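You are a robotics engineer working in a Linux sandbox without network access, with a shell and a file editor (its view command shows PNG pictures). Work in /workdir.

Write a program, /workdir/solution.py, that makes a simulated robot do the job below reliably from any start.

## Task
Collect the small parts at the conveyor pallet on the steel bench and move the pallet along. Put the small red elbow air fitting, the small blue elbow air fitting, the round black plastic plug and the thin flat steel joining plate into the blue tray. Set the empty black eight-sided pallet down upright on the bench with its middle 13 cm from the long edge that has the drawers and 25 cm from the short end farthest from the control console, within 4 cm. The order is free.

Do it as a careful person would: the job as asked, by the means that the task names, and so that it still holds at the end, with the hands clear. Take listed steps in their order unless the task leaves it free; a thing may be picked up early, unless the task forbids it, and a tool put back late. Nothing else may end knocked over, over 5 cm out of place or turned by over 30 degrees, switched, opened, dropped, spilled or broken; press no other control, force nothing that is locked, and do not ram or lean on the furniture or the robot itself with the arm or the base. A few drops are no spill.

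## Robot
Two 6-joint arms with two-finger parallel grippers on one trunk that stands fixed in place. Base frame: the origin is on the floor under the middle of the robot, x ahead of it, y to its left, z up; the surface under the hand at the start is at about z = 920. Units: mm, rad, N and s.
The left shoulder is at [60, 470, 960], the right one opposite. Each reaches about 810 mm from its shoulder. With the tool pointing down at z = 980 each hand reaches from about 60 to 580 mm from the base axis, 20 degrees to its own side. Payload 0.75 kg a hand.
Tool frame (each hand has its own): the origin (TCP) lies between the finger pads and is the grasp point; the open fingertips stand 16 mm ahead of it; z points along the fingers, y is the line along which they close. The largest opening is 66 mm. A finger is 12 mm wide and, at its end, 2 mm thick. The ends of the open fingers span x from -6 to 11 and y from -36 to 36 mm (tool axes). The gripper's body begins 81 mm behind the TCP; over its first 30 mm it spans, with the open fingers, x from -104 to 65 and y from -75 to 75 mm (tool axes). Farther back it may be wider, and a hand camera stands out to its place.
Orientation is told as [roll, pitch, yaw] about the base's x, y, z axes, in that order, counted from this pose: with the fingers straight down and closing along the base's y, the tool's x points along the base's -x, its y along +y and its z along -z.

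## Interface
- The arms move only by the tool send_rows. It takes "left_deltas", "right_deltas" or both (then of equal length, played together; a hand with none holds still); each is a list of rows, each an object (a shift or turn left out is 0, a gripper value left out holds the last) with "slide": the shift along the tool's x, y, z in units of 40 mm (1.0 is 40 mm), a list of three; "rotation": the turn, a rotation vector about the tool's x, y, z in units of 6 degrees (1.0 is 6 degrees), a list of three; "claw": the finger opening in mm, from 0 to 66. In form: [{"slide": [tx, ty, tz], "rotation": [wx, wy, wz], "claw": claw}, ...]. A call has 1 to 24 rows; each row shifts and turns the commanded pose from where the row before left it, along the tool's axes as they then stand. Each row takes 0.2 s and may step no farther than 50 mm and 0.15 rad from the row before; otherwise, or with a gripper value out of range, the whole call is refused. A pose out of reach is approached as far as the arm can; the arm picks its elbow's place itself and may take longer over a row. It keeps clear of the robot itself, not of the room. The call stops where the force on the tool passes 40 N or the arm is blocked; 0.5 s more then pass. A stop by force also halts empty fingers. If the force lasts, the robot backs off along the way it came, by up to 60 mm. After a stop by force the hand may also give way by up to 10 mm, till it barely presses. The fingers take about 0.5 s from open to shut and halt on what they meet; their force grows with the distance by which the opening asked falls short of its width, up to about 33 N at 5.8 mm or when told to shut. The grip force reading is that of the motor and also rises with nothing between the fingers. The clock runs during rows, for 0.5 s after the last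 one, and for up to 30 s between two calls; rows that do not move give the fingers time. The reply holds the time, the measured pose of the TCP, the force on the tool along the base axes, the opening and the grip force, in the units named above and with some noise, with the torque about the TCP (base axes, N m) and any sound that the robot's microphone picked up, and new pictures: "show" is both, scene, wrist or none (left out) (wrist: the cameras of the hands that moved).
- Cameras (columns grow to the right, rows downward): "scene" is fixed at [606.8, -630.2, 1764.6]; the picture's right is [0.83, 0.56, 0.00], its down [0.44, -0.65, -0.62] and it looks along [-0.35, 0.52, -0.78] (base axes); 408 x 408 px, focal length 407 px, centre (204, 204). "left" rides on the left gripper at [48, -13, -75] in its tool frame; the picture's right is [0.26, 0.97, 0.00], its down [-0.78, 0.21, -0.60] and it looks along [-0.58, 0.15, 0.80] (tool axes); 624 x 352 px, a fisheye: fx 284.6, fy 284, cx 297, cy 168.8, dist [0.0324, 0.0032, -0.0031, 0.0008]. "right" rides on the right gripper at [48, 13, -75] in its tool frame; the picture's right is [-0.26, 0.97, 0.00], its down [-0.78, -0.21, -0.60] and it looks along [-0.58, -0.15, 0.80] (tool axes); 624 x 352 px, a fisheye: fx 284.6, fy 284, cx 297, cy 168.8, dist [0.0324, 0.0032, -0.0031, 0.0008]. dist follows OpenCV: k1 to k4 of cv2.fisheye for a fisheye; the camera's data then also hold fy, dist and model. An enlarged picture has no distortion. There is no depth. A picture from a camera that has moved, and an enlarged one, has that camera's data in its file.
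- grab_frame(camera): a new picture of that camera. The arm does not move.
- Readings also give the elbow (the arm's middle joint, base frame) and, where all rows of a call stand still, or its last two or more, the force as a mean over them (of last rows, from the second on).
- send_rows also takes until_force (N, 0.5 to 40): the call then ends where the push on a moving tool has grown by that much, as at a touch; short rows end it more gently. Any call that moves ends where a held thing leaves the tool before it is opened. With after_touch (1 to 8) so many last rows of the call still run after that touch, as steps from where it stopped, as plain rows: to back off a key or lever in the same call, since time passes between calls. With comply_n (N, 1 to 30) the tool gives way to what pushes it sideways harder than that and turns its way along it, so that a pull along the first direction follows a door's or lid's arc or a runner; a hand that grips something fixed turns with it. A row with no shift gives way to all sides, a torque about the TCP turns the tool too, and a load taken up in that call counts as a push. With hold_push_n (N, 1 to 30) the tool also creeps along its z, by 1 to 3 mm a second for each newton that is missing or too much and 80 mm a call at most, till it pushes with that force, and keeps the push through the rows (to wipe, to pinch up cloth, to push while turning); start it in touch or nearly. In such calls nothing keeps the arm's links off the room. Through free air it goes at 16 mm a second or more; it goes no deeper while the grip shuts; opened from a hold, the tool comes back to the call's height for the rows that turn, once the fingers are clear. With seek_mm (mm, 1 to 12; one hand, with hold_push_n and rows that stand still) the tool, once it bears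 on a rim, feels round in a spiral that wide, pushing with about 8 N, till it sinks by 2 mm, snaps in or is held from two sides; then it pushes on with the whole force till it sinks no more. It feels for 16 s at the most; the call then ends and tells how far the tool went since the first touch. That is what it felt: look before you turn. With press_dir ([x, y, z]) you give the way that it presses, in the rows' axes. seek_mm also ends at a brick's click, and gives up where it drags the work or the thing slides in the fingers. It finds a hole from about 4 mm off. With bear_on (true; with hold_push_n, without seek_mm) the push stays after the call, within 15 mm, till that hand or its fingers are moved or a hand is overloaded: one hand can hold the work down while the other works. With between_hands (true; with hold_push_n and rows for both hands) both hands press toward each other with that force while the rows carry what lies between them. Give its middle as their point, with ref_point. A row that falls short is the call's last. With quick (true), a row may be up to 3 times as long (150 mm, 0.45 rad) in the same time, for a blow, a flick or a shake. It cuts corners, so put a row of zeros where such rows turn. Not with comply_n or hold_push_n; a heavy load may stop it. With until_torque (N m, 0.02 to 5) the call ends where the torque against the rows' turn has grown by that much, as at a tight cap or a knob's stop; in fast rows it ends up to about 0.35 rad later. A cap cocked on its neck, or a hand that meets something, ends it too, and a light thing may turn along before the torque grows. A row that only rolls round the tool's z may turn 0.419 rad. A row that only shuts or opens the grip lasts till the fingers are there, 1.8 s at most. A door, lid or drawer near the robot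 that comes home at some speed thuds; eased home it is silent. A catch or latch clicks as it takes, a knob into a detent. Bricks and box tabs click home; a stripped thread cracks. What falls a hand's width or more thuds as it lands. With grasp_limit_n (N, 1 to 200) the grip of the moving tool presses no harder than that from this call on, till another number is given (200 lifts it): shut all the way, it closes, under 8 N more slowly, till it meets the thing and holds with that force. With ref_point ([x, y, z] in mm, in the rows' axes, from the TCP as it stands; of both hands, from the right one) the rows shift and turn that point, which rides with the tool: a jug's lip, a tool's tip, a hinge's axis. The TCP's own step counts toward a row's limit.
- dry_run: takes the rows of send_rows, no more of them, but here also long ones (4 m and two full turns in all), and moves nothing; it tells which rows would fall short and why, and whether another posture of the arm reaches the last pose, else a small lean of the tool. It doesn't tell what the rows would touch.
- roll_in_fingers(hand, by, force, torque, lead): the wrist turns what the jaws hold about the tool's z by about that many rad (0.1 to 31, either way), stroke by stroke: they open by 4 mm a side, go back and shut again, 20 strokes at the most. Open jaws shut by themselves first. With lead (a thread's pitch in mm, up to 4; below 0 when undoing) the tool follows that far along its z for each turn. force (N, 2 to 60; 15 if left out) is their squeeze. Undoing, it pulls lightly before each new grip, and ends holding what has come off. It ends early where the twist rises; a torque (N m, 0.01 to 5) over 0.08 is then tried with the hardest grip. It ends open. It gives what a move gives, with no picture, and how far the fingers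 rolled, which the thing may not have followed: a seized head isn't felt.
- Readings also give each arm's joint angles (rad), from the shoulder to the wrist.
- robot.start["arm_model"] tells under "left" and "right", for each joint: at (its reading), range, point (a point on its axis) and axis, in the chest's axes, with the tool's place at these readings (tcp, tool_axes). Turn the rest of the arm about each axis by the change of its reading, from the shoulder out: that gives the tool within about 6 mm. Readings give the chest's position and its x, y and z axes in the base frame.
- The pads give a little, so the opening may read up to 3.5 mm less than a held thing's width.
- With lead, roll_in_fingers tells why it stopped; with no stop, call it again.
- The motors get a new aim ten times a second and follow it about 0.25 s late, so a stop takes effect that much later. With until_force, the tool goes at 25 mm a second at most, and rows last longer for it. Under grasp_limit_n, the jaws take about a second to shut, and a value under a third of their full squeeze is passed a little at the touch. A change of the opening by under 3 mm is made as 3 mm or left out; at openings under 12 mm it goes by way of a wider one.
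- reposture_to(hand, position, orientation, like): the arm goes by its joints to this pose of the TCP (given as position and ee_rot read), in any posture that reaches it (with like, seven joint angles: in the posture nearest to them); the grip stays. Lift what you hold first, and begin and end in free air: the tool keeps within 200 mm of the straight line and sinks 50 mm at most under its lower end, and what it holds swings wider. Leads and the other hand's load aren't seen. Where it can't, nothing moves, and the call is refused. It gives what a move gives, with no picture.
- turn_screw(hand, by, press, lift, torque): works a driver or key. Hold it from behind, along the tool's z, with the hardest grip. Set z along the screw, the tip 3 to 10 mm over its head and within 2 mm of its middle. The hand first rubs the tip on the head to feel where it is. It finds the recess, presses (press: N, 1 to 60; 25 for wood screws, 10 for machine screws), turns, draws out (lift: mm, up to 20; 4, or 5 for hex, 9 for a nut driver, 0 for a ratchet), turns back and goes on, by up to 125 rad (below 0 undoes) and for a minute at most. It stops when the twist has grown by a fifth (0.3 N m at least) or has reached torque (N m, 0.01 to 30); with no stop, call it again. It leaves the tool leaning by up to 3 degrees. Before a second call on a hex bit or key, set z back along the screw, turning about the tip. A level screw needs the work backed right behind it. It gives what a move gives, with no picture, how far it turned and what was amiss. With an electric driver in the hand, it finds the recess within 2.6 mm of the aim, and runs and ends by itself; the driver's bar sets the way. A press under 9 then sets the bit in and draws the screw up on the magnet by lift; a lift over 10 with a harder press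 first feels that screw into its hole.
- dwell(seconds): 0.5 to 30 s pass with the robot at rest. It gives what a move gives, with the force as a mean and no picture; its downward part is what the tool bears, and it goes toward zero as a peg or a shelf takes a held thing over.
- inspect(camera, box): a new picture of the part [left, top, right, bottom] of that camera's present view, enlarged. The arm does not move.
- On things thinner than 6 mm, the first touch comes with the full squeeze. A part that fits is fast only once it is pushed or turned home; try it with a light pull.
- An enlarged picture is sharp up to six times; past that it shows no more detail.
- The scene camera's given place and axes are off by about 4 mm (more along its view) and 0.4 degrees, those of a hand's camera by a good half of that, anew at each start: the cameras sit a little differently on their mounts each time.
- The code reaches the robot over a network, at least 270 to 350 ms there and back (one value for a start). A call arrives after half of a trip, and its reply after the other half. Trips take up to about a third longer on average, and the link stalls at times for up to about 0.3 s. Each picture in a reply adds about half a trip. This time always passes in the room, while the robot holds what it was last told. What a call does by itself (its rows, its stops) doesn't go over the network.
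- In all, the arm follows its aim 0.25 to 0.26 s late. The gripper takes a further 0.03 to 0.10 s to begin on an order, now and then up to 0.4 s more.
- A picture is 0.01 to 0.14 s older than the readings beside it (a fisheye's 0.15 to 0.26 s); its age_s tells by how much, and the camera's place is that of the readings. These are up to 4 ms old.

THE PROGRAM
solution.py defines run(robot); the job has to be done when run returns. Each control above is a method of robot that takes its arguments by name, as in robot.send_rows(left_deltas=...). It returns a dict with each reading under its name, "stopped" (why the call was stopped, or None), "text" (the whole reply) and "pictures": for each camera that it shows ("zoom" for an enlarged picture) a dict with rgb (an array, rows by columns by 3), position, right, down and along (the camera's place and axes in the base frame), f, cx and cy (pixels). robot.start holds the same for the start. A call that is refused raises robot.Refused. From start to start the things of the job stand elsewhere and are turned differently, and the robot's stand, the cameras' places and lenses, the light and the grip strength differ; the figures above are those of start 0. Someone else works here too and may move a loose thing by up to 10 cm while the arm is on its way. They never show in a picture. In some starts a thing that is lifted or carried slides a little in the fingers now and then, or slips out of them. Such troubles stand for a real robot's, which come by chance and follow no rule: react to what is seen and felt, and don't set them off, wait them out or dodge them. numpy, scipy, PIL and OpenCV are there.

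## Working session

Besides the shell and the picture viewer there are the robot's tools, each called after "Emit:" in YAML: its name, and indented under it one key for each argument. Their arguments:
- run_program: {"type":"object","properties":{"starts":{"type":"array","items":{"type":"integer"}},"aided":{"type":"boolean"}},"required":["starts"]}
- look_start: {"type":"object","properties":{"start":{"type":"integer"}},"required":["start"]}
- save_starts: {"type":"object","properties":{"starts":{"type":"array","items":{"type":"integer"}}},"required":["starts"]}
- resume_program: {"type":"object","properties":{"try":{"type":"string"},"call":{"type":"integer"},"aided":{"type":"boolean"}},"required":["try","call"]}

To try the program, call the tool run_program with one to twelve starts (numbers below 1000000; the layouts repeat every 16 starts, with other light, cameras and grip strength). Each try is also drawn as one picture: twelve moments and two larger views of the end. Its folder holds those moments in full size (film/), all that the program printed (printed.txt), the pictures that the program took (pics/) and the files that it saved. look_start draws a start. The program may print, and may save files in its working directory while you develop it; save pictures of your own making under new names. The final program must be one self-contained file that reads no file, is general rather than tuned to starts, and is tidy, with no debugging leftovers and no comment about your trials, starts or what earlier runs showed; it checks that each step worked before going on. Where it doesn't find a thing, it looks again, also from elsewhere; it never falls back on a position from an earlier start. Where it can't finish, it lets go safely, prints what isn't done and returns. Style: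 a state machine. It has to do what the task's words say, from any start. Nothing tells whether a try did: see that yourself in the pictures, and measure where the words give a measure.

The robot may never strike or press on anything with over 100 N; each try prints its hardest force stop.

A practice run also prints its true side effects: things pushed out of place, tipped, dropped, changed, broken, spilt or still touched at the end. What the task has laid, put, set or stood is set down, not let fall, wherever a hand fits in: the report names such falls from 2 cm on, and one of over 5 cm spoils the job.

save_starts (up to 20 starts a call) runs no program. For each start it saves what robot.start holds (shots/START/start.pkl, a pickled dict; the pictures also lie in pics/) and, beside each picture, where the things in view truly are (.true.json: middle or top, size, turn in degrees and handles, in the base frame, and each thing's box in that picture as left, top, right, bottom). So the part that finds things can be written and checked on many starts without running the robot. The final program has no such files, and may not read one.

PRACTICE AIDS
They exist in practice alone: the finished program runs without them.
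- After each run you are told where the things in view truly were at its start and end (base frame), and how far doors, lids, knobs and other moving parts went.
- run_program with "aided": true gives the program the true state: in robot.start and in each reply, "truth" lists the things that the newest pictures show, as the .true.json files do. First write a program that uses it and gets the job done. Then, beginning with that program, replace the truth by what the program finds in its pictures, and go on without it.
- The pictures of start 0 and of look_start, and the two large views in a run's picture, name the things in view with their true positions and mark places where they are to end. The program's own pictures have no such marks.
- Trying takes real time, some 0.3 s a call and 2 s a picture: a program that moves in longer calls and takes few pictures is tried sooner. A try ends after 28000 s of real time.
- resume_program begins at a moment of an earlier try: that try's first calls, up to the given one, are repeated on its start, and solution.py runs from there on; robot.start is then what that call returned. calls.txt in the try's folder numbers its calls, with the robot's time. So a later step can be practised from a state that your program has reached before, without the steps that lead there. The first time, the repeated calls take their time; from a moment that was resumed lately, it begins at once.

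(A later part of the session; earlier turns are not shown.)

```bash
cd /workdir; cat src/a_head.py src/b_tray.py src/c_calib.py
```

```text
"""Collects four small parts into the blue tray and moves the pallet along the bench.

Each arm first learns its true pose by looking at the tray from several sides. Every
thing is then found with the scene camera, measured with the hand's camera just before
it is gripped, carried low, set down and checked. Units: mm, rad, N; base frame.
"""
from collections import Counter, namedtuple
from functools import cache
from itertools import product

import cv2
import numpy as np
from scipy.ndimage import binary_erosion, maximum_filter1d, median_filter
from scipy.optimize import least_squares
from scipy.spatial.transform import Rotation

BENCH = 920.0                      # height of the bench top
UP = np.array([0.0, 0.0, 1.0])
FINGERS_DOWN = np.diag([-1.0, 1.0, -1.0])
TIP = np.array([4.0, 0.0, 16.0])   # middle of the fingertips, tool frame
OPEN = 66.0
HOVER = 32.0                       # the last look at a thing is from this high over its grip
SAFE = 125.0                       # fingertips this high pass over all that is on the bench

TRAY_HALF = np.array([160.0, 110.0])
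TRAY_WALL = np.array([[0.0, 19.0], [-1.5, 21.0], [-0.3, 3.0], [-2.5, 0.5]])  # outward, height
TRAY_FLOOR = 3.0


# ---------------------------------------------------------------- geometry

def turn(vector):
    """Rotation matrix of a rotation vector."""
    return cv2.Rodrigues(np.asarray(vector, float))[0]


def turn_between(first, second):
    """Rotation vector (base axes) that takes one orientation to another."""
    return Rotation.from_matrix(second @ first.T).as_rotvec()


def heading(angle):
    return np.array([np.cos(angle), np.sin(angle)])


def bearing(vector):
    return np.arctan2(vector[1], vector[0])


def wrap(angle, period=2 * np.pi):
    return (angle + period / 2) % period - period / 2


def at(xy, height):
    """The point at this height above the bench."""
    return np.array([xy[0], xy[1], BENCH + height])


def to_local(pose, xy):
    """Points in the axes of a thing that stands at pose = (x, y, yaw)."""
    return (np.asarray(xy)[..., :2] - pose[:2]) @ turn(UP * pose[2])[:2, :2]


def to_world(pose, xy):
    return np.asarray(xy) @ turn(UP * pose[2])[:2, :2].T + pose[:2]


class Chain:
    """Kinematics of one arm, from the model that the robot gives."""

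    JOINTS = [0, 1, 3, 4, 5, 6]

    def __init__(self, model, chest, chest_axes):
        axes = np.array(chest_axes).T
        self.zero = np.array(model['at'])[self.JOINTS]
        self.limits = np.array(model['range'])[self.JOINTS]
        self.points = np.array(model['point'])[self.JOINTS] @ axes.T + chest
        self.axes = np.array(model['axis'])[self.JOINTS] @ axes.T
        self.axes /= np.linalg.norm(self.axes, axis=1, keepdims=True)
        self.tcp = axes @ model['tcp'] + chest
        self.tool = Rotation.from_matrix(axes @ np.array(model['tool_axes']).T).as_matrix()

    def forward(self, q):
        """Position, orientation and Jacobian of the tool."""
        rot, shift, axes, points = np.eye(3), np.zeros(3), [], []
        for axis, point, angle in zip(self.axes, self.points, q - self.zero):
            axes.append(rot @ axis)
            points.append(rot @ point + shift)
            rot = rot @ turn(axis * angle)
            shift = points[-1] - rot @ point
        position = rot @ self.tcp + shift
        axes = np.array(axes)
        return position, rot @ self.tool, np.vstack([np.cross(axes, position - points).T, axes.T])

    def inverse(self, position, rot, q):
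        """Joint angles near q that reach the pose, or None."""
        q = np.array(q, float)
        for _ in range(30):
            here, now, jacobian = self.forward(q)
            error = np.r_[position - here, turn_between(now, rot)]
            if np.abs(error * [1, 1, 1, 300, 300, 300]).max() < 0.01:
                return q
            step = np.linalg.lstsq(jacobian, error, rcond=None)[0]
            q += step / max(1.0, np.abs(step).max() / 0.4)
        return None


# ---------------------------------------------------------------- pictures

class View:
    """A picture with the place and axes of its camera."""

    def __init__(self, picture):
        self.lens = picture
        self.position = np.array(picture['position'], float)
        axes = np.array([picture['right'], picture['down'], picture['along']], float).T
        self.axes = Rotation.from_matrix(axes).as_matrix()
        self.fisheye = picture.get('model') == 'fisheye'
        self.focal = np.array([picture['f'], picture.get('fy', picture['f'])], float)
        self.centre = np.array([picture['cx'], picture['cy']], float) - 0.5
        self.rgb = balanced(picture['rgb'])
        self.free = np.ones(self.rgb.shape[:2], np.uint8)  # 0 where the view is hidden
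        if self.fisheye:
            rows, columns = np.indices(self.free.shape)
            self.free[np.hypot(columns - self.centre[0], rows - self.centre[1]) > 1.07 * self.focal[0]] = 0

    def bend(self, angle):
        k = self.lens['dist']
        return angle * np.polyval([k[3], k[2], k[1], k[0], 1.0], angle * angle)

    def pixels(self, rays):
        """Pixels of directions given in the camera's axes."""
        if self.fisheye:
            side = np.hypot(rays[..., 0], rays[..., 1]) + 1e-9
            scale = self.bend(np.minimum(np.arctan2(side, rays[..., 2]), 1.6)) / side
        else:
            scale = 1.0 / np.maximum(rays[..., 2], 1e-3)
        return rays[..., :2] * scale[..., None] * self.focal + self.centre

    def project(self, points):
        return self.pixels((np.asarray(points) - self.position) @ self.axes)

    def rays(self, pixels):
        """Unit directions, in the camera's axes, of pixels."""
        flat = (np.asarray(pixels, float) - self.centre) / self.focal
        radius = np.linalg.norm(flat, axis=-1, keepdims=True) + 1e-9
        if self.fisheye:
            angle = radius.copy()
            for _ in range(6):
                angle *= radius / self.bend(angle)
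        else:
            angle = np.arctan(radius)
        return np.concatenate([flat / radius * np.sin(angle), np.cos(angle)], axis=-1)

    def ground(self, pixels, height):
        """Where the pixels' rays meet the level plane at this height above the bench."""
        rays = self.rays(pixels) @ self.axes.T
        reach = (BENCH + height - self.position[2]) / np.minimum(rays[..., 2:], -1e-3)
        return (self.position + rays * reach)[..., :2]


def balanced(rgb):
    """The picture as floats, with the camera's colour cast taken out."""
    rgb = np.asarray(rgb, np.float32)
    sample = rgb[::3, ::3].reshape(-1, 3)
    high, low = sample.max(axis=1), sample.min(axis=1)
    grey = sample[(low > 70) & (high < 250) & (high - low < 0.2 * high)]
    if len(grey) < 200:
        return rgb
    cast = np.median(grey / grey.mean(axis=1, keepdims=True), axis=0)
    return np.minimum(rgb / cast, 255.0 / cast.max()).astype(np.float32)


def blobs(mask, least=1):
    """The connected parts of a mask with at least so many pixels, largest first."""
    count, labels, stats, _ = cv2.connectedComponentsWithStats(mask.astype(np.uint8))
    order = sorted(range(1, count), key=lambda i: -stats[i, cv2.CC_STAT_AREA])
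    return [labels == i for i in order if stats[i, cv2.CC_STAT_AREA] >= least]


def grown(mask, by):
    size = 2 * int(round(abs(by))) + 1
    disc = cv2.getStructuringElement(cv2.MORPH_ELLIPSE, (size, size))
    return (cv2.dilate if by > 0 else cv2.erode)(mask.astype(np.uint8), disc) > 0


def sample(image, pixels):
    pixels = np.asarray(pixels, np.float32)
    flat = pixels.reshape(len(pixels), -1, 2)
    values = cv2.remap(image, flat[..., 0], flat[..., 1], cv2.INTER_LINEAR)
    return values.reshape(pixels.shape[:-1] + image.shape[2:])


class Plan:
    """A view from straight above of a square at some height over the bench."""

    def __init__(self, view, centre, half, height, step):
        self.view, self.height, self.step = view, height, step
        self.corner = np.asarray(centre[:2], float) - half
        side = np.arange(0, 2 * half, step)
        self.xy = np.stack(np.meshgrid(side, side), axis=-1) + self.corner
        pixels = view.project(np.dstack([self.xy, np.full(self.xy.shape[:2], BENCH + height)]))
        self.rgb = sample(view.rgb, pixels)
        self.seen = grown(sample(view.free.astype(np.float32), pixels) > 0.99, -2)

    def smooth(self, image, millimetres):
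        return cv2.GaussianBlur(image.astype(np.float32), (0, 0), millimetres / self.step)

    def offsets(self, model, xy, yaw):
        """Where a thing's points (own axes, height over the bench) show, from its middle."""
        points = np.c_[to_world(np.r_[xy, yaw], model[:, :2]), BENCH + model[:, 2]]
        eye = self.view.position
        reach = (BENCH + self.height - eye[2]) / (points[:, 2:] - eye[2])
        return (eye + (points - eye) * reach)[:, :2] - xy


# ---------------------------------------------------------------- the tray

def blue_mask(rgb):
    red, green, blue = np.moveaxis(cv2.GaussianBlur(rgb, (0, 0), 0.7), 2, 0)
    return (blue - red > np.maximum(28, 0.19 * blue)) & (blue > green + 8)


def tray_outline(view, tray, count=90):
    """Rays (camera axes) to the rim of the blue patches that lie about the tray's pose."""
    mask = np.zeros(view.free.shape, bool)
    for blob in blobs(blue_mask(view.rgb) & (view.free > 0), 500):
        pixels = np.argwhere(blob)[::20, ::-1]
        inside = np.abs(to_local(tray, view.ground(pixels, 10))) < TRAY_HALF + 20
        if inside.all(axis=1).mean() > 0.5:
            mask |= blob
    contours = cv2.findContours(mask.astype(np.uint8), cv2.RETR_EXTERNAL, cv2.CHAIN_APPROX_NONE)[0]
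    if not contours:
        return np.zeros((0, 3))
    pixels = np.vstack(contours)[:, 0]
    clear = grown(np.pad(view.free, 1), -4)[1:-1, 1:-1]
    pixels = pixels[clear[pixels[:, 1], pixels[:, 0]]]
    return view.rays(pixels[::max(5, len(pixels) // count)])


def outline_misfit(rays, position, tray):
    """Angle by which each ray (base axes) passes outside the tray's silhouette."""
    walls = np.array([heading(tray[2] + k * np.pi / 2) for k in range(4)])
    outward = np.tile(TRAY_HALF, 2)[:, None] + TRAY_WALL[:, 0] - (walls @ (position[:2] - tray[:2]))[:, None]
    limit = np.arctan2(outward, position[2] - BENCH - TRAY_WALL[:, 1]).max(axis=1)
    across, down = rays[:, :2] @ walls.T, -rays[:, 2:]
    return (across * np.cos(limit) - down * np.sin(limit)).max(axis=1)


def fit_tray(view, tray):
    """The tray's pose near a guess, and the share of its outline that agrees with it."""
    rays = tray_outline(view, tray, 200) @ view.axes.T
    if len(rays) < 25:
        return tray, 0.0
    guess = tray

    def misfit(pose):
        return np.r_[outline_misfit(rays, view.position, pose) * view.focal[0], (pose - guess) / [20, 20, 0.1]]
    for scale in (10, 1.5):
        tray = least_squares(misfit, tray, loss='cauchy', f_scale=scale, x_scale=[1, 1, 0.01]).x
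    return tray, np.mean(np.abs(misfit(tray)) < 2.5)


def find_tray(view):
    """The tray's pose (x, y, yaw) from a picture that shows most of it, or None."""
    fits = [(None, 0.45)]
    for blob in blobs(blue_mask(view.rgb) & (view.free > 0), 500)[:4]:
        points = view.ground(np.argwhere(blob)[::3, ::-1], 15).astype(np.float32)
        centre, size, angle = cv2.minAreaRect(points)
        if 200 < max(size) < 400 and 120 < min(size) < 280 and centre[0] > 200:
            fits += [fit_tray(view, np.r_[centre, np.radians(angle + quarter)]) for quarter in (0, 90)]
    return max(fits, key=lambda fit: fit[1])[0]


def tray_depth(tray, xy):
    """How far points lie inside the tray's rim (below zero: outside)."""
    return (TRAY_HALF - np.abs(to_local(tray, xy))).min(axis=-1)


# ---------------------------------------------------------------- true pose of an arm

PIXEL = 1 / 284     # about the angle of one pixel of a hand's camera
TIP_CORNERS = np.array([TIP + [x, y, 0] for y in (-OPEN / 2, OPEN / 2) for x in (-4.7, 4.7)])


class Truing:
    """How an arm's true pose and its camera's differ from what the motors tell.

    The errors are six joint offsets, the sag of three joints under the arm's weight,
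    a shift and a turn of the camera on its mount, and how far glare eats into an outline.
    """

    SPREAD = np.r_[[0.05] * 6, [0.006] * 3, [2.5] * 3, [0.004] * 3, 0.002]
    USUAL = np.r_[[0.0] * 6, -0.005, 0.0, 0.007, [0.0] * 6, 0.004]
    SAGGING = [1, 2, 4]

    def __init__(self, chain, tool, view):
        self.chain = chain
        position, rot = tool
        self.mount = rot.T @ (view.position - position), rot.T @ view.axes
        self.errors = self.USUAL.copy()

    def joints_of(self, view, near):
        """The joint angles that were read when a picture was taken."""
        rot = view.axes @ self.mount[1].T
        return self.chain.inverse(view.position - rot @ self.mount[0], rot, near)

    def lever(self, q):
        """How much each sagging joint lifts the hand, as a measure of its load."""
        return self.chain.forward(q)[2][2, self.SAGGING] / 400

    def offsets(self, lever, errors):
        offsets = errors[:6].copy()
        offsets[self.SAGGING] -= errors[6:9] * lever
        return offsets

    def tool(self, q):
        """The tool's true pose at these read joint angles."""
        return self.chain.forward(q + self.offsets(self.lever(q), self.errors))[:2]

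    def on_mount(self, errors):
        return self.mount[0] + errors[9:12], turn(errors[12:15]) @ self.mount[1]

    def camera(self, q, errors=None, lever=None):
        """The camera's true place and axes at these read joint angles."""
        if errors is None:
            errors, lever = self.errors, self.lever(q)
        position, rot, _ = self.chain.forward(q + self.offsets(lever, errors))
        shift, axes = self.on_mount(errors)
        return position + rot @ shift, rot @ axes

    def fit(self, sightings, tips, tray):
        """Fits the errors to the tray's outlines (joints, rays) and the fingertips' rays.

        Gives the tray's pose and the share of each outline that agrees with the fit.
        """
        prior = np.r_[self.USUAL, tray]
        spread = np.r_[self.SPREAD, 6.0, 6.0, 0.015]
        levers = [self.lever(q) for q, _ in sightings]

        def outlines(x):
            cameras = [self.camera(q, x, lever) for (q, _), lever in zip(sightings, levers)]
            return [(outline_misfit(rays @ axes.T, position, x[-3:]) + x[15]) / PIXEL
                    for (_, rays), (position, axes) in zip(sightings, cameras)]

        def misfit(x, scale):
            edges = np.concatenate(outlines(x))
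            shift, axes = self.on_mount(x)
            corners = (TIP_CORNERS - shift) @ axes
            corners /= np.linalg.norm(corners, axis=1, keepdims=True)
            return np.r_[0.4 * np.sign(edges) * np.sqrt(np.log1p((edges / scale) ** 2)),
                         0.7 * np.ravel([corners - rays for rays in tips]) / PIXEL, (x - prior) / spread]

        x = prior.copy()
        for scale in (30, 10, 3, 1):
            x = least_squares(misfit, x, args=(scale,), x_scale=spread, max_nfev=25).x
        self.errors = x[:-3]
        return x[-3:], [np.mean(np.abs(edges) < 2) if len(edges) else 0 for edges in outlines(x)]

    def fingertips(self, view):
        """Rays (camera axes) to the four corners of the open fingertips, or None."""
        shift, axes = self.mount
        step = 0.2
        x, y = np.meshgrid(np.arange(-12, 20, step), np.arange(-48, 48, step))
        points = np.dstack([x, y, np.full(x.shape, TIP[2])])
        shade = cv2.GaussianBlur(sample(view.rgb.max(axis=2), view.pixels((points - shift) @ axes)), (0, 0), 1)
        corners = []
        for corner in TIP_CORNERS:
            inward = -np.sign(corner[1])
            own = y * inward < -20
            finger = np.median(shade[own & (y * inward < -43) & (np.abs(x) < 3)])
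            behind = np.percentile(shade[own & (y * inward > -26)], 5)
            if behind < 1.5 * finger + 10:
                return None
            dark = grown(grown(own & (shade < (finger + behind) / 2), -3), 3)
            found = blobs(dark, 1000)
            if not found:
                return None
            reach = y * inward + x * (0.5 if corner[0] > TIP[0] else -0.25)
            edge = points[found[0]][np.argsort(reach[found[0]])[-3:]].mean(axis=0)
            corners.append(edge)
        shape = np.array(corners) - TIP_CORNERS
        if np.abs(shape - shape.mean(axis=0)).max() > 2.5:
            return None
        rays = (corners - shift) @ axes
        return rays / np.linalg.norm(rays, axis=1, keepdims=True)
```

```bash
cd /workdir; cat src/d_shapes.py src/e_bench.py src/g_things.py
```

```text
# ---------------------------------------------------------------- shapes of the things

OTHER = 9           # a part of a shape whose looks don't count
STUDS = [31.5 * heading(np.radians(15 + 60 * k)) for k in range(6)]


def solid(inside, low, high, part, step):
    """Points (x, y, height, part) on the skin of the body where inside(x, y, height) holds."""
    axes = [np.arange(a - step, b + 1.5 * step, step) for a, b in zip(low, high)]
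    grid = np.stack(np.meshgrid(*axes, indexing='ij'), axis=-1)
    filled = inside(*np.moveaxis(grid, -1, 0)) & np.all((grid > np.array(low) - 0.01) & (grid < np.array(high) + 0.01), -1)
    skin = grid[filled & ~binary_erosion(filled)]
    return np.c_[skin, np.full(len(skin), part)]


def rod(axis, centre, span, radius, part, step=0.3):
    """A cylinder along one axis, about a centre given in the other two."""
    others = [k for k in range(3) if k != axis]
    low, high = np.full(3, float(span[0])), np.full(3, float(span[1]))
    low[others], high[others] = np.subtract(centre, radius), np.add(centre, radius)
    return solid(lambda *p: np.hypot(p[others[0]] - centre[0], p[others[1]] - centre[1]) <= radius,
                 low, high, part, step)


def ramp(value, none, full):
    return np.clip((value - none) / (full - none), 0, 1).astype(np.float32)


def colours(plan):
    """The picture's channels, each as a share of the pixel's brightness."""
    return np.moveaxis(plan.rgb / (plan.rgb.max(axis=2, keepdims=True) + 20), 2, 0)


def brassy(plan):
    red, green, blue = colours(plan)
    return ramp(np.minimum(green - blue, 3 * (red - green) + 0.2), 0.1, 0.25)


def reddish(plan):
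    red, green, blue = colours(plan)
    return ramp(red - green - np.abs(green - blue), 0.05, 0.25)


def lone_brass(plan):
    """Brass with no red beside it: all that tells the blue fitting from the tray."""
    return brassy(plan) * ~grown(grown(reddish(plan) > 0.8, -1.5 / plan.step), 20 / plan.step)


def bluish(plan):
    red, _, blue = colours(plan)
    return ramp(blue - red, 0.12, 0.32)


def not_blue(plan):
    return 1 - bluish(plan)


def dark(plan):
    """Small patches that are much darker than their surroundings."""
    shade = plan.smooth(plan.rgb.max(axis=2), 0.4)
    size = 2 * int(22 / plan.step) + 1
    around = cv2.morphologyEx(shade, cv2.MORPH_CLOSE, np.ones((size, size), np.uint8))
    return ramp(shade / (around + 1), 0.72, 0.48)


def edges(plan):
    shade = plan.smooth(np.log(plan.rgb[..., 0] + 20), 0.7 * plan.step)
    slope = np.hypot(*np.gradient(shade))
    floor = np.median(slope[plan.seen]) if plan.seen.any() else 0
    return ramp(slope, 2 * floor, 2 * floor + 0.02)


def creases(plan):
    """Sharp steps in brightness, faint ones too, as on a black thing."""
    slope = np.hypot(*np.gradient(plan.smooth(np.log(plan.rgb.mean(axis=2) + 5), 0.7))) / plan.step
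    return ramp(slope / (plan.smooth(slope, 2.0) + 0.01), 0.7, 1.4)


def ranked(matches):
    return sorted(matches, key=lambda match: -match[0])


class Shape:
    """What a thing looks like: points on its skin, and a look and a level for each numbered part."""

    def __init__(self, parts, looks, period, band, shown=0.85, handed=False, lifts=(0.0,)):
        points = np.vstack(parts)
        self.points = points[np.argsort(points[:, 2], kind='stable')]
        self.looks, self.period, self.band = looks, period, band
        self.shown = shown      # a part scores in full when this share of it is in sight
        self.hands = (1, -1) if handed else (1,)
        self.lifts = lifts      # errors of height to try: a wide thing's size in the picture depends on them
        self.level = max(level for _, level in looks)
        self.radius = np.linalg.norm(points[:, :2], axis=1).max()

    def kernel(self, plan, part, pose, base):
        """Weights that compare a part's place with a band around it."""
        xy = self.points[:, :2] * [1, pose[3]]
        offsets = plan.offsets(np.c_[xy, self.points[:, 2] + base], pose[:2], pose[2]) / plan.step
        half = int(np.abs(offsets).max() + self.band / plan.step) + 2
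        cells = np.round(offsets).astype(int) + half
        drawing = np.zeros((2 * half + 1, 2 * half + 1), np.uint8)
        drawing[cells[:, 1], cells[:, 0]] = self.points[:, 3]
        inside = drawing == part
        band = grown(inside, self.band / plan.step) & (drawing == 0)
        return (inside / max(inside.sum(), 1) - band / band.sum()).astype(np.float32)

    def best(self, view, centre, reach, step, poses, base, count=1):
        """The best places within reach of a centre for any of the poses (yaw, hand), with scores."""
        parts = []
        for part, (look, level) in enumerate(self.looks, 1):
            plan = Plan(view, centre, reach + self.radius + 2 * self.band + 10, base + level, step)
            seen = plan.seen.astype(np.float32)
            image = look(plan).astype(np.float32) * seen
            if image.sum() * step ** 2 < 20:
                return
            kernels = [self.kernel(plan, part, np.r_[centre[:2], pose], base) for pose in poses]
            parts.append([cv2.filter2D(image, -1, kernel)
                          / np.maximum(cv2.filter2D(seen, -1, np.maximum(kernel, 0)), self.shown) for kernel in kernels])
        scores = (np.min(parts, axis=0) + np.mean(parts, axis=0)) / 2
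        which, scores = scores.argmax(axis=0), scores.max(axis=0)
        scores[np.abs(plan.xy - centre[:2]).max(axis=2) > reach] = -1
        for _ in range(count):
            peak = np.unravel_index(scores.argmax(), scores.shape)
            yield scores[peak], np.r_[plan.xy[peak], poses[which[peak]]]
            scores[np.linalg.norm(plan.xy - plan.xy[peak], axis=2) < self.radius] = -1

    def search(self, view, centre, reach, base=0.0, count=1):
        """The best matches within reach of a centre, as (score, [x, y, yaw, hand])."""
        coarse = min(np.radians(10), 6 / self.radius)
        poses = [(yaw, hand) for yaw in np.arange(0, self.period, coarse) for hand in self.hands]
        turns = np.linspace(-coarse, coarse, 11) if self.period > coarse else [0]
        usual = base + np.mean(self.lifts)
        found = []
        for score, rough in self.best(view, centre, reach, 1.0, poses, usual, count):
            close = [(rough[2] + angle, rough[3]) for angle in turns]
            for _, pose in self.best(view, rough, 4, 0.5, close, usual) if score > 0.1 else ():
                found += ranked(match for lift in self.lifts
                                for match in self.best(view, pose, 4, 0.5, [pose[2:]], base + lift))[:1]
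        return ranked(found)


def fitting_shape(looks):
    """Part 1 is the brass hexagon and thread, part 2 the coloured elbow."""
    parts = [rod(1, (-7, 7.3), (-8.5, -3.3), 7.0, 1), rod(1, (-7, 7.3), (-15.5, -8.5), 4.75, 1),
             rod(0, (8.3, 7.3), (-10.5, 9.5), 6.75, 2), rod(1, (-7, 7.3), (-3, 8.3), 5.75, 2),
             rod(0, (8.3, 7.3), (9.8, 13.5), 7.4, OTHER)]
    return Shape(parts, [(look, 7.3) for look in looks], 2 * np.pi, 3.0, handed=True)


def plug_shape():
    return Shape([rod(2, (0, 0), (0, 6), 11.65, 1)], [(dark, 6.0)], 0.1, 3.0)


def plate_shape():
    def frame(part, test):
        return solid(test, (-13.5, -32.5, 3), (13.5, 32.5, 3), part, 0.3)
    parts = [frame(OTHER, lambda x, y, h: h > 0),
             frame(1, lambda x, y, h: (np.abs(np.abs(x) - 11) < 1) & (np.abs(y) < 29)),
             frame(2, lambda x, y, h: (np.abs(np.abs(y) - 30) < 1) & (np.abs(x) < 10))]
    return Shape(parts, [(edges, 3.0)] * 2, np.pi, 6.0)


def plate_in_tray_shape():
    return Shape([solid(lambda x, y, h: h > 0, (-11, -30, 6), (11, 30, 6), 1, 0.3)], [(not_blue, 6.0)], np.pi, 4.0)


def pallet_shape():
    def rim(x, y, h):
        return np.abs(np.maximum(np.maximum(np.abs(x), np.abs(y)) - 69, (np.abs(x) + np.abs(y) - 100) / 1.414)) < 1.2

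    def studs(x, y, h):
        return np.abs(np.min([np.hypot(x - a, y - b) for a, b in STUDS], axis=0) - 8) < 0.9
    parts = [solid(rim, (-71, -71, 30), (71, 71, 30), 1, 0.3), solid(studs, (-42, -42, 52), (42, 42, 52), 2, 0.3),
             rod(2, (0, 0), (40, 60), 16, OTHER)]
    return Shape(parts, [(creases, 30.0), (creases, 52.0)], np.pi, 4.0, shown=0.45, lifts=(-7, -5, -3, -1, 1))


# ---------------------------------------------------------------- the bench

def first_edge(view, start, outward, span):
    """The first sharp, straight line met on the way outward from a point on the bench.

    It is looked for across a span (left of the way) and given as (distance, skew), or None.
    """
    step = 1.5
    along, across = np.meshgrid(np.arange(0, 480, step), np.arange(*span, 3.0))
    skews = np.radians(np.arange(-6, 6.1, 0.5))
    shade = np.log(view.rgb + 10)
    strengths = []
    for skew in skews:
        xy = to_world(np.r_[start, outward], np.dstack([along - across * np.tan(skew), across]))
        pixels = view.project(np.dstack([xy, np.full(along.shape, BENCH)]))
        seen = grown(sample(view.free.astype(np.float32), pixels) > 0.99, -3)
        strip = cv2.blur(sample(shade, pixels), (1, 3))
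        jump = np.roll(strip, 2, axis=1) - np.roll(strip, -2, axis=1)
        jump = np.ma.median(np.ma.array(jump, mask=np.dstack([~seen] * 3)), axis=0).filled(0)
        jump -= median_filter(jump, (15, 1))
        strengths.append(np.abs(jump).max(axis=1) * (seen.mean(axis=0) > 0.35))
    strengths = np.array(strengths)[:, 3:-3]
    sharp = np.flatnonzero(strengths.max(axis=0) > 0.03)
    if not len(sharp):
        return None
    near = strengths[:, sharp[0]:sharp[0] + 10]
    skew, place = np.unravel_index(near.argmax(), near.shape)
    return (3 + sharp[0] + place) * step, skews[skew]


def bench_corner(view, start):
    """The corner of the bench's front edge and its left end, as (x, y, yaw), or None."""
    end = first_edge(view, start, np.pi / 2, (-110, 50))
    if end is None:
        return None
    start = start + [0, end[0]]
    front = first_edge(view, start, np.pi, (15, 175))
    if front is None:
        return None
    yaw = (end[1] + front[1]) / 2
    return np.r_[start - front[0] * heading(yaw), yaw]


# ---------------------------------------------------------------- the things and their grips

# place and angle (of the closing line) in the thing's axes; contact and tips are heights
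Grip = namedtuple('Grip', 'place angle width opening contact tips rolls cost')
Hold = namedtuple('Hold', 'tip rot lean roll grip')
LEANS = (0.0, 0.1, -0.1, 0.2, -0.2, 0.3, -0.3, 0.45, -0.45, 0.6, -0.6, 0.75, -0.75)
ROLLS = (0.0, 0.12, -0.12)


class Thing:
    """A thing of the job, with what is known of it."""

    def __init__(self, name, shape, sure, grips, bulk, steps, stiff, in_tray=None):
        self.name, self.shape, self.grips = name, shape, grips
        self.sure = sure        # least score of a match in a hand's picture
        self.bulk = bulk        # points that bound it
        self.steps = steps      # (radius, top) of cylinders that hold it
        self.stiff = stiff      # cost of gripping it, or setting it down, aslant
        self.in_tray = in_tray  # its shape against the tray's blue, if that is another
        self.pose = None        # x, y, yaw, hand
        self.base = 0.0         # height of what it lies on
        self.leads = []         # places where it may be
        self.missed = []        # turns of the hand with which a grip has failed
        self.done = False

    def points(self):
        """The points that bound it, where it lies."""
        xy = to_world(self.pose, self.bulk[:, :2] * [1, self.pose[3]])
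        return np.c_[xy, BENCH + self.base + self.bulk[:, 2]]

    def move(self, first, last):
        """Notes that the hand took it from one hold to another."""
        swing = last.rot @ first.rot.T
        middle = last.tip + swing @ (at(self.pose, self.base) - first.tip)
        self.pose = np.r_[middle[:2], self.pose[2] + attitude(last.rot)[0] - attitude(first.rot)[0], self.pose[3]]
        self.base, self.leads = 0.0, [middle[:2]]

    def holds(self):
        """The ways to grip it where it lies, each with its cost."""
        for grip, flip, lean in product(self.grips, (0, np.pi), LEANS):
            place = to_world(self.pose, np.multiply(grip.place, [1, self.pose[3]]))
            yaw = self.pose[2] + self.pose[3] * grip.angle + np.pi / 2 + flip
            for roll in grip.rolls:
                rot = hand_turn(yaw, lean, roll)
                tips = grip.tips + 4.7 * abs(np.sin(lean)) + 0.5 * grip.width * abs(roll)
                tip = at(place, self.base + grip.contact) + rot[:, 2] * (grip.contact - max(tips, 1)) / -rot[2, 2]
                tip[2] = BENCH + self.base + tips
                misses = sum(np.sum(rot * missed) > 2.85 for missed in self.missed)
                cost = grip.cost + self.stiff * abs(lean) + 8 * abs(roll) + 0.8 * misses
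                yield cost, Hold(tip, rot, lean, roll, grip)


def hand_turn(yaw, lean, roll):
    """The tool leaning about its closing line, and that line rolled out of the level."""
    return posture(yaw, lean * heading(yaw) + roll * heading(yaw + np.pi / 2))


def make_fitting(name, colour, in_tray=None):
    shape = fitting_shape([brassy, colour])
    grips = [Grip((0.5, 7.5), 0.0, 26.0, 44.0, 7.3, 2.5, ROLLS, 0.0),
             Grip((-6.5, -0.2), np.pi / 2, 30.5, 48.0, 7.3, 2.5, ROLLS, 0.4)]
    return Thing(name, shape, 0.5, grips, shape.points[::200, :3], [(20, 15)], 1.5, in_tray)


def make_plug():
    shape = plug_shape()
    grips = [Grip((0, 0), angle, 23.3, 42.0, 3.0, -1.5, ROLLS, 0.0) for angle in np.arange(0, np.pi, 0.2)]
    return Thing('the plastic plug', shape, 0.68, grips, shape.points[::150, :3], [(13, 6)], 3.0)


def make_plate():
    shape = plate_shape()
    grips = [Grip((0, 0), 0.0, 22.0, 40.0, 2.0, -3.0, [0.0], 0.0),
             Grip((0, 0), np.pi / 2, 60.0, OPEN, 2.0, -3.0, [0.0], 5.0)]
    return Thing('the joining plate', shape, 0.58, grips, shape.points[::150, :3] * [1, 1, 0], [(32, 3)], 4.0,
                 plate_in_tray_shape())


def make_pallet():
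    """It is gripped by its boss, whose coned top leads the barely open fingers in between the studs."""
    grips = [Grip((0, 0), np.radians(angle), 34.0, 37.0, 49.5, 45.0, [0.0], 0.0) for angle in (45, 105, 165)]
    bulk = np.array([np.r_[77 * heading(angle), 0] for angle in np.arange(0, 2 * np.pi, 0.2)])
    return Thing('the pallet', pallet_shape(), 0.33, grips, bulk, [(76, 30), (42, 52), (17, 64)], 5.0)


class Bench:
    """What stands on the bench, and plans that keep clear of it."""

    def __init__(self):
        self.pallet = make_pallet()
        self.rider = make_fitting('the red fitting', reddish)     # the part that comes on the pallet
        blue = make_fitting('the blue fitting', bluish, fitting_shape([lone_brass]))
        self.parts = [make_plug(), make_plate(), blue, self.rider]
        self.things = self.parts + [self.pallet]
        self.tray = None
        self.goal = None        # where the pallet belongs

    def support(self, thing, xy):
        """The height of what a thing would lie on at this place."""
        if thing is not self.pallet and self.pallet.pose is not None:
            away = np.linalg.norm(xy[:2] - self.pallet.pose[:2])
            for radius, top in reversed(self.pallet.steps):
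                if away < radius:
                    return float(top)
        return 0.0

    def matches(self, view, thing, centre, reach, count=1):
        """What looks like the thing within reach of a centre: (score, pose, base), best first."""
        guises = [(thing.shape, 0.0)]
        if thing is not self.pallet:
            if thing.in_tray and tray_depth(self.tray, centre) > -reach:
                guises.append((thing.in_tray, 0.0))
            if thing is self.rider and self.pallet.pose is not None:
                away = np.linalg.norm(centre[:2] - self.pallet.pose[:2])
                guises += [(thing.shape, top) for radius, top in self.pallet.steps if away < radius + 1.5 * reach]
        found = []
        for shape, base in guises:
            for score, pose in shape.search(view, centre, reach, base, count):
                fitting = shape is thing.shape or tray_depth(self.tray, pose) > 0
                if fitting and self.support(thing, pose) == base:
                    found.append((score, pose, base))
        return ranked(found)

    def move_tray(self, tray):
        """Notes the tray's new pose. What lies in it has gone along."""
        tray[2] = self.tray[2] + wrap(tray[2] - self.tray[2], np.pi)
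        for part in self.parts:
            if part.done:
                part.pose[:2] = to_world(tray, to_local(self.tray, part.pose))
                part.leads = [part.pose[:2].copy()]
        self.tray = tray

    def arrived(self, thing):
        """Whether a thing is where it belongs."""
        if thing is self.pallet:
            return np.linalg.norm(thing.pose[:2] - self.goal) < 14
        return thing.base == 0 and tray_depth(self.tray, thing.pose) > 5

    def shortfall(self, points, margin, moved, above=0.0):
        """By how much points must rise to clear the tray's wall and the other things."""
        tops = np.where(np.abs(tray_depth(self.tray, points) - 2) < 3 + margin, 22.0, -np.inf)
        for thing in self.things:
            if thing is not moved and thing.pose is not None:
                away = np.linalg.norm(points[:, :2] - thing.pose[:2], axis=1)
                for radius, top in thing.steps:
                    if thing.base + top > above:
                        tops = np.where(away < radius + margin, np.maximum(tops, thing.base + top), tops)
        return (BENCH + tops + margin - points[:, 2]).max()

    def choose(self, arm, thing, options, above=0.0):
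        """The cheapest of these holds that the arm reaches with room for the hand, or None."""
        costed = []
        for cost, hold in options:
            cost += arm.strain(hold.tip + HOVER * UP, hold.rot)
            if np.isfinite(cost):
                costed.append((cost, hold))
        costed.sort(key=lambda option: option[0])
        for margin, limit in ((8, 2.5), (4, 6.0), (1, np.inf)):
            for cost, hold in costed:
                if cost > limit:
                    break
                own = hand_points(hold.grip.opening)
                hand = own @ hold.rot.T + hold.tip
                if (hand[own[:, 2] < -60, 2].min() > BENCH + 10 + margin
                        and self.shortfall(hand, margin, thing, above) <= 0
                        and all(arm.solve(hold.tip + lift * UP, hold.rot) is not None for lift in (0, HOVER))):
                    return hold
        return None

    def plan_grip(self, arm, thing):
        """How the hand grips a thing."""
        return self.choose(arm, thing, thing.holds(), thing.base)

    def plan_tray(self, arm, thing, hold):
        """How the hand that holds a part sets it down on a free place in the tray."""
        load = (thing.points() - hold.tip) @ hold.rot
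        ends = np.array([[x, y * hold.grip.opening / 2, 0] for x in (-5, 5) for y in (-1, 1)])
        others = [part.pose[:2] for part in self.parts if part is not thing and part.pose is not None]
        grid = product(*[np.linspace(33 - half, half - 33, int(half / 12)) for half in TRAY_HALF])
        options = []
        for spot in to_world(self.tray, list(grid)):
            room = min([np.linalg.norm(spot - other) for other in others] + [np.inf])
            if room < 55:
                continue
            cost = (np.linalg.norm(spot - thing.pose[:2]) / 400 + max(0, 55 - tray_depth(self.tray, spot)) / 45
                    + max(0, 80 - room) / 40)
            for twist, lean in product((0, 0.6, -0.6, 1.2, -1.2, np.pi - 0.6, 0.6 - np.pi), LEANS):
                rot = hand_turn(arm.outward(spot) + twist, lean, hold.roll)
                turned = load @ rot.T
                tip = np.r_[spot - turned[:, :2].mean(axis=0), BENCH + TRAY_FLOOR]
                tip[2] -= min(turned[:, 2].min(), (ends @ rot.T)[:, 2].min())
                if tray_depth(self.tray, turned + tip).min() > 12:
                    options.append((cost + 2 * thing.stiff * abs(lean - hold.lean),
                                    hold._replace(tip=tip, rot=rot, lean=lean)))
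        return self.choose(arm, thing, options)

    def plan_goal(self, arm, hold):
        """How the hand that holds the pallet sets it down at its goal, turned as little as will do."""
        options = []
        for angle in np.arange(-1.5, 1.6, 0.25):
            swing = turn(UP * angle)
            tip = at(self.goal, 0) + swing @ (hold.tip - at(self.pallet.pose, 0))
            options.append((2 * abs(angle), hold._replace(tip=tip, rot=swing @ hold.rot)))
        return self.choose(arm, self.pallet, options)

    def plan_way(self, arm, thing, hold, end):
        """Poses that carry a thing from one hold to another, low but clear of all in between."""
        load = (thing.points() - hold.tip) @ hold.rot
        points = np.vstack([load, hand_points(hold.grip.width)])
        least = 14.0 if thing is self.pallet else 30.0
        level = [(at(each.tip, 0), each.rot) for each in (hold, end)]
        poses = [level[0]] + arm.between(*level, 14.0)
        lifts = [max(least - (load @ rot.T)[:, 2].min(), self.shortfall(points @ rot.T + tip, 16, thing))
                 for tip, rot in poses]
        return [(tip + lift * UP, rot) for (tip, rot), lift in zip(poses, maximum_filter1d(lifts, 3))]
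```

```bash
cd /workdir; cat src/f_arm.py; cat build.sh my/sub.py my/wrap.py
```

```text
# ---------------------------------------------------------------- an arm

class Trouble(Exception):
    """A step did not work."""


WRIST = 200.0       # from the TCP back to the wrist's middle
TOUCH = 14.0        # an upward force that is more than the joints' friction
FINGER_HULL = np.array([[-5, -3, 19], [13, -3, 19], [13, 5, 19], [-12, -4, -62], [21, 30, -38],
                        [27, 60, -45], [-10, 90, -62], [-30, 50, -74]], float)


def posture(yaw, lean=(0.0, 0.0)):
    """The tool turned by yaw, its fingers leaning along a level vector (rad)."""
    return turn([lean[1], -lean[0], 0.0]) @ turn(UP * yaw) @ FINGERS_DOWN


def attitude(rot):
    """Yaw and lean of an orientation: the inverse of posture."""
    lean = heading(bearing(rot[:, 2])) * np.arccos(np.clip(-rot[2, 2], -1, 1))
    return bearing(-(turn([-lean[1], lean[0], 0.0]) @ rot)[:, 0]), lean


@cache
def hand_points(opening):
    """Points on the fingers, the gripper's body and its camera, from the fingertips' middle."""
    fingers = [[x, side * (opening / 2 + out), z] for side in (-1, 1) for x in (-1, 4, 9)
               for z, thick in ((16, 2), (8, 6), (0, 10), (-10, 15), (-22, 21), (-36, 44))
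               for out in (0, thick / 2, thick)]
    body = [[x, y, -81] for x in np.linspace(-104, 65, 14) for y in np.linspace(-75, 75, 13)]
    camera = [[x, y, -62] for x in (35, 50, 65) for y in np.linspace(-36, 36, 7)]
    return np.array(fingers + body + camera, float) - TIP


def enlarge(robot, camera, whole, pixel, half):
    """An enlarged picture of a square that is kept within the camera's whole picture."""
    size = np.array(whole.free.shape[::-1])
    half = min(half, size.min() / 2)
    pixel = np.clip(pixel, half, size - half)
    box = [int(v) for v in np.r_[pixel - half, pixel + half]]
    return View(robot.inspect(camera=camera, box=box)['pictures']['zoom'])


class Arm:
    """One arm. Poses are true ones: the middle of the fingertips, and the tool's axes."""

    def __init__(self, robot, name):
        start = robot.start
        self.robot, self.name = robot, name
        self.side = 1 if name == 'left' else -1
        self.chain = Chain(start['arm_model'][name], start['chest position'], start['chest axes'])
        self.shoulder = self.chain.points[1]
        self.whole = View(start['pictures'][name])
        self.command = self.reading(start)
        self.truing = Truing(self.chain, self.command, self.whole)
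        self.trued = self.parked = False
        self.held = None            # the width of what the fingers hold
        self.note(start)

    # ---- readings

    def reading(self, reply):
        rot = Rotation.from_euler('xyz', reply[self.name + '_ee_rot']).as_matrix()
        return np.array(reply[self.name + '_position'], float), rot @ FINGERS_DOWN

    def note(self, reply):
        """Takes in a reply's readings, and checks that what was held still is."""
        told = np.array(reply[self.name + '_joint angles'])[Chain.JOINTS]
        exact = self.chain.inverse(*self.reading(reply), told)
        self.joints = told if exact is None else exact
        self.width = reply[self.name + '_grip_width']
        self.push = reply[self.name + '_ft_force'][2]
        position, self.rot = self.truing.tool(self.joints)
        self.tip = position + self.rot @ TIP
        if reply['stopped']:
            self.command = self.reading(reply)
        if self.held and self.width < 0.5 * self.held:
            self.held = None
            raise Trouble('it slipped out of the fingers')

    def rest(self):
        """Waits till the hand is still."""
        for _ in range(4):
            before = self.tip
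            self.note(self.robot.dwell(seconds=0.5))
            if np.linalg.norm(self.tip - before) < 0.6:
                break

    def view(self, point=None, reach=0.0):
        """The camera's whole picture, or an enlarged one of what lies within reach of a point."""
        self.rest()
        if point is None:
            view = View(self.robot.grab_frame(camera=self.name)['pictures'][self.name])
        else:
            eye, axes = self.truing.camera(self.joints)
            half = self.whole.focal[0] * reach / np.linalg.norm(point - eye)
            view = enlarge(self.robot, self.name, self.whole, self.whole.pixels((point - eye) @ axes), half)
        joints = self.truing.joints_of(view, self.joints)
        self.joints = self.joints if joints is None else joints
        view.position, view.axes = self.truing.camera(self.joints)
        shift, axes = self.truing.on_mount(self.truing.errors)
        for side in (-1, 1):
            hull = (FINGER_HULL + [0, self.width / 2, 0]) * [1, side, 1]
            pixels = np.clip(view.pixels((hull - shift) @ axes), -20000, 20000).astype(np.int32)
            cv2.fillConvexPoly(view.free, cv2.convexHull(pixels), 0)
        return view

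    # ---- reach

    def outward(self, point):
        """The bearing of a point from the shoulder."""
        return bearing(point[:2] - self.shoulder[:2])

    def strain(self, tip, rot):
        """How awkward a pose is: 0 at ease, 1 or more near the arm's limits, inf beyond."""
        stretch = np.linalg.norm(tip - rot @ (TIP + [0, 0, WRIST]) - self.shoulder)
        twist = abs(wrap(bearing(rot[:, 1]) - np.pi / 2 - self.outward(tip)))
        if stretch > 592 or twist > 2.7:
            return np.inf
        return (max(0.0, stretch - 520) / 50) ** 2 + (twist / 3) ** 2

    def solve(self, tip, rot):
        """The joint readings at a true pose, or None where the arm can't take it."""
        out = self.outward(tip)
        guess = [-self.side * out, 0.3, 1.3, 0.0, 1.4, self.side * wrap(attitude(rot)[0] - out)]
        true = self.chain.inverse(tip - rot @ TIP, rot, guess)
        if true is None:
            return None
        joints = true - self.truing.offsets(self.truing.lever(true), self.truing.errors)
        low, high = self.chain.limits.T
        return joints if np.all((joints > low + 0.05) & (joints < high - 0.05)) else None

    def order(self, tip, rot):
        """The pose to command for a true pose."""
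        joints = self.solve(tip, rot)
        if joints is None:
            raise Trouble(f'the {self.name} arm does not reach {np.round(tip)}')
        return self.chain.forward(joints)[:2]

    def viewpoint(self, point, distance, twist):
        """A pose, leaning no more than it must, from which the camera sees a point clearly."""
        out = self.outward(point)
        for lean in np.arange(0.0, 0.85, 0.1):
            rot = posture(out + twist, lean * heading(out))
            tip = point - rot @ [-30, 0, distance]
            tip[2] = max(tip[2], BENCH + SAFE)
            if self.strain(tip, rot) < 0.6 and self.solve(tip, rot) is not None:
                return tip, rot
        return None

    # ---- motion

    def between(self, first, last, pace):
        """Poses along the straight way from one pose to another, the wrist turning the open way."""
        ends = []
        for position, rot in (first, last):
            yaw, lean = attitude(rot)
            out = self.outward(position)
            ends.append(np.r_[position, out + wrap(yaw - out), lean])
        change = ends[1] - ends[0]
        count = max(np.linalg.norm(change[:3]) / pace, (abs(change[3]) + np.linalg.norm(change[4:])) * 185 / pace, 1)
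        return [(p[:3], posture(p[3], p[4:])) for p in np.linspace(*ends, int(np.ceil(count)) + 1)[1:]]

    def send(self, orders, **more):
        """Plays commanded poses as rows. Gives False if the robot stopped on the way."""
        for first in range(0, len(orders), 24):
            poses = [self.command] + orders[first:first + 24]
            rows = [{'slide': (now.T @ (position - here) / 40).tolist(),
                     'rotation': (np.degrees(now.T @ turn_between(now, rot)) / 6).tolist(), **more}
                    for (here, now), (position, rot) in zip(poses, poses[1:])]
            reply = self.robot.send_rows(**{self.name + '_deltas': rows})
            self.command = poses[-1]
            self.note(reply)
            if reply['stopped']:
                return False
        return True

    def follow(self, poses, pace=24.0):
        """Goes through true poses. Joint friction can pass for a touch, so one stop is no block."""
        self.parked = False
        orders = [self.order(*pose) for pose in poses]
        for _ in range(5):
            before = self.tip
            legs = zip([self.command] + orders, orders)
            if self.send([pose for first, last in legs for pose in self.between(first, last, pace)]):
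                return
            if pace < 10 and np.linalg.norm(self.tip - before) < 8:
                break
            nearest = np.argmin([np.linalg.norm(order[0] - self.command[0]) for order in orders])
            orders, pace = orders[nearest:], min(pace, 9.0)
        raise Trouble(f'the {self.name} arm is blocked')

    def rise(self, height=SAFE):
        """Draws the hand up, and in as far as its reach demands, till the tips are this high."""
        if self.tip[2] > BENCH + height - 12:
            return
        tip = at(self.tip, height)
        while self.strain(tip, self.rot) > 2 and np.linalg.norm(tip[:2] - self.tip[:2]) < 50:
            tip[:2] -= 8 * heading(self.outward(tip))
        self.follow([(self.tip + 0.35 * (tip[2] - self.tip[2]) * UP, self.rot), (tip, self.rot)])

    def travel(self, tip, rot):
        """Goes to a pose by a way that passes over everything on the bench."""
        self.rise()
        self.follow([(tip, rot)])

    def park(self):
        """Takes the arm to its own side, out of the other's way and out of the scene camera's view."""
        if not self.parked:
            out = self.side * 0.8
            self.rise()
            self.follow([(at(self.shoulder[:2] + 240 * heading(out / 4), 220), posture(out / 4)),
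                         (at(self.shoulder[:2] + 230 * heading(out), 220), posture(out))])
            self.parked = True

    def nudge(self, shift, rot):
        """Shifts the command by a small vector and turns it by what is missing to rot."""
        twist = turn_between(self.rot, rot)
        twist *= 0.7 * min(1.0, 0.1 / (np.linalg.norm(twist) + 1e-9))
        position, now = self.command
        turned = turn(twist) @ now
        return self.send([(position + shift + (now - turned) @ TIP, turned)])

    def settle(self, tip, rot, within=0.8):
        """Takes out what the soft joints leave of a move. The hand may stay high, but not sink much."""
        for _ in range(8):
            error = tip - self.tip
            error[2] = error[2] - 4 if error[2] > 9 else 0.0
            if np.linalg.norm(error) < within and np.linalg.norm(turn_between(self.rot, rot)) < 0.025:
                break
            self.nudge(np.clip(0.8 * error, -15, 15), rot)

    def hoist(self, poses, sag):
        """Goes through poses, aiming higher by the joints' sag. Gives the sag as it turned out."""
        for _ in range(4):
            self.follow([(tip + sag * UP, rot) for tip, rot in poses], 15.0)
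            poses = poses[-1:]
            low = poses[0][0][2] - self.tip[2]
            sag = np.clip(sag + 0.8 * low, -10, 45)
            if low < 4:
                break
        return sag

    def glide(self, poses, sag):
        """Lifts a load to the first pose and carries it through the others, two at a time."""
        sag = max(sag, self.hoist(poses[:1], 10.0))
        for first in range(1, len(poses), 2):
            sag = self.hoist(poses[first:first + 2], sag)

    def lower(self, tip, rot):
        """Goes down to a pose, or till the hand is lightly borne. Gives the height that is left.

        A bent arm is stiff and feels a touch. A stretched one is soft, and only stays behind.
        """
        lost = 0.0
        for _ in range(35):
            error = tip - self.tip
            if error[2] > -0.8 or lost > 19:
                break
            step = np.clip(-0.6 * error[2], 2.5, 10.0)
            before = self.tip[2]
            went = self.nudge(np.r_[np.clip(0.5 * error[:2], -2, 2), -step], rot)
            sunk = before - self.tip[2]
            if not went or (self.push > TOUCH and sunk < 0.5 * step):
                break
            lost = lost + step - sunk if sunk < 0.2 * step else 0.0
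        left = self.tip[2] - tip[2]
        for _ in range(4):
            if self.push > TOUCH:
                self.nudge(2.0 * UP, rot)
        return left

    def ease(self):
        """Takes the push off what the hand bears on: draws up till the hand begins to follow."""
        floor = self.tip[2]
        for _ in range(10):
            if self.tip[2] > floor + 1.0 or not self.nudge(3.0 * UP, self.rot):
                break

    def fingers(self, opening):
        """Opens or shuts the fingers. A stop by force halts them, so they may have to be told again."""
        self.held = None
        for _ in range(3):
            if self.send([self.command], claw=float(min(opening, OPEN))):
                break
cd /workdir; cat src/[a-z]_*.py > solution.py; [ "$1" = final ] || cat my/wrap.py >> solution.py; python -c "import ast;ast.parse(open('solution.py').read())"
def sub(p,a,b):
    s=open(p).read(); assert s.count(a)==1,(p,a,s.count(a)); open(p,'w').write(s.replace(a,b))
F,G,H='src/f_arm.py','src/g_things.py','src/h_job.py'


# ---- development wrapper
import pickle as _pk, time as _tm
_N={'the plastic plug':'plastic plug','the joining plate':'joining plate','the blue fitting':'air fitting','the red fitting':'air fitting','the pallet':'conveyor pallet'}
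class _Spy:
    def __init__(s,robot): s.r=robot; s.start=robot.start; s.Refused=robot.Refused; s.n=0; s.t=0; s.truth=None; s.log=open('log.txt','w'); s.views=[]; s.zs=[]
    def __getattr__(s,name):
        def f(**k):
            r=getattr(s.r,name)(**k); s.n+=1; s.t=r.get('t',s.t)
            if r.get('truth'): s.truth=r['truth']
            if r.get('stopped'): s.say('STOP',r['stopped'][:110])
            if name=='send_rows':
                h='left' if 'left_deltas' in k else 'right'; s.last=r; s.force=r[h+'_ft_force']
            return r
        return f
    def say(s,*a): print(f'[{s.n} {s.t:.0f}s]',*a,file=s.log,flush=True)
def run(robot):
    np.set_printoptions(precision=1,suppress=True,linewidth=200)
    spy=_Spy(robot)
    def trace(cls,name,show):
        f=getattr(cls,name)
        def g(self,*a,**k):
            try: r=f(self,*a,**k)
            except Exception as e: spy.say(name,'RAISED',repr(e)[:150]); raise
            m=show(self,a,r)
            if m is not None: spy.say(name,m)
            return r
        g.__name__=name; setattr(cls,name,g)
    def seen(j,a,r):
        if r is None: return f'{a[0].name} none at {a[1]}'
        c=[np.array(t['centre']) for t in spy.truth or [] if t['name']==_N[a[0].name]]
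        return f'{a[0].name} {r[0]*[1,1,57.3,1]} base {r[1]} err {min([r[0][:2]-x[:2] for x in c],key=np.linalg.norm) if c else None}'
    def matched(b,a,r):
        spy.views.append(dict(n=spy.n,name=a[1].name,lens=a[0].lens,position=a[0].position,axes=a[0].axes,free=np.packbits(a[0].free),centre=a[2],reach=a[3])) if a[0].free.shape[0]>500 else 0
        return f'{a[1].name} {[round(float(m[0]),2) for m in r]}' if a[0].free.shape[0]>500 else None
    trace(Job,'spot',seen); trace(Bench,'matches',matched)
    trace(Job,'scan',lambda j,a,r:{t.name:np.round(t.leads).tolist() for t in a[0]})
    trace(Truing,'fit',lambda t,a,r:f'{r[0]*[1,1,57.3]} {np.round(r[1],2).tolist()} {t.errors*np.r_[[1000]*9,1,1,1,[1000]*4]}')
    trace(Job,'measure_goal',lambda j,a,r:j.bench.goal); trace(Job,'track_tray',lambda j,a,r:j.bench.tray*[1,1,57.3])
    trace(Bench,'choose',lambda b,a,r:r and f'{r.tip} yaw {attitude(r.rot)[0]:.2f} lean {r.lean} roll {r.roll} w {r.grip.width} strain {a[0].strain(r.tip,r.rot):.1f}')
    trace(Arm,'nudge',lambda m,a,r:f'   {a[0]} -> {m.tip} f {spy.force}')
    trace(Arm,'settle',lambda m,a,r:f'{m.tip-a[0]} rot {turn_between(a[1],m.rot)*57.3}')
    trace(Arm,'lower',lambda m,a,r:f'{m.tip-a[0]} z {m.tip[2]-920:.1f} rot {turn_between(a[1],m.rot)*57.3} f {spy.force}')
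    trace(Arm,'glide',lambda m,a,r:f'{m.tip-a[0][-1][0]} w {m.width} z {[int(z) for z in spy.zs]}'); trace(Bench,'plan_way',lambda b,a,r:(spy.zs.clear(),f'{[int(p[0][2]-920) for p in r[::2]]}')[1]); trace(Arm,'follow',lambda m,a,r:spy.zs.append(m.tip[2]-920))
    trace(Arm,'ease',lambda m,a,r:f'z {m.tip[2]-920:.1f}')
    trace(Arm,'fingers',lambda m,a,r:f'{a[0]:.0f} -> {m.width} at {m.tip}')
    for n in ('search','aim','grip','carry','release','recover'): trace(Job,n,lambda j,a,r:'-> '+r.__name__)
    trace(Job,'true_up',lambda j,a,r:None); trace(Job,'locate_tray',lambda j,a,r:None)
    try: Job(spy).run()
    finally:
        for v in spy.views: v['lens']={**v['lens'],'rgb':cv2.imencode('.jpg',v['lens']['rgb'],[1,96])[1]}
        _pk.dump(spy.views,open('views.pkl','wb')); print(f'calls {spy.n} t {spy.t:.0f} cpu {_tm.process_time():.0f}')
```

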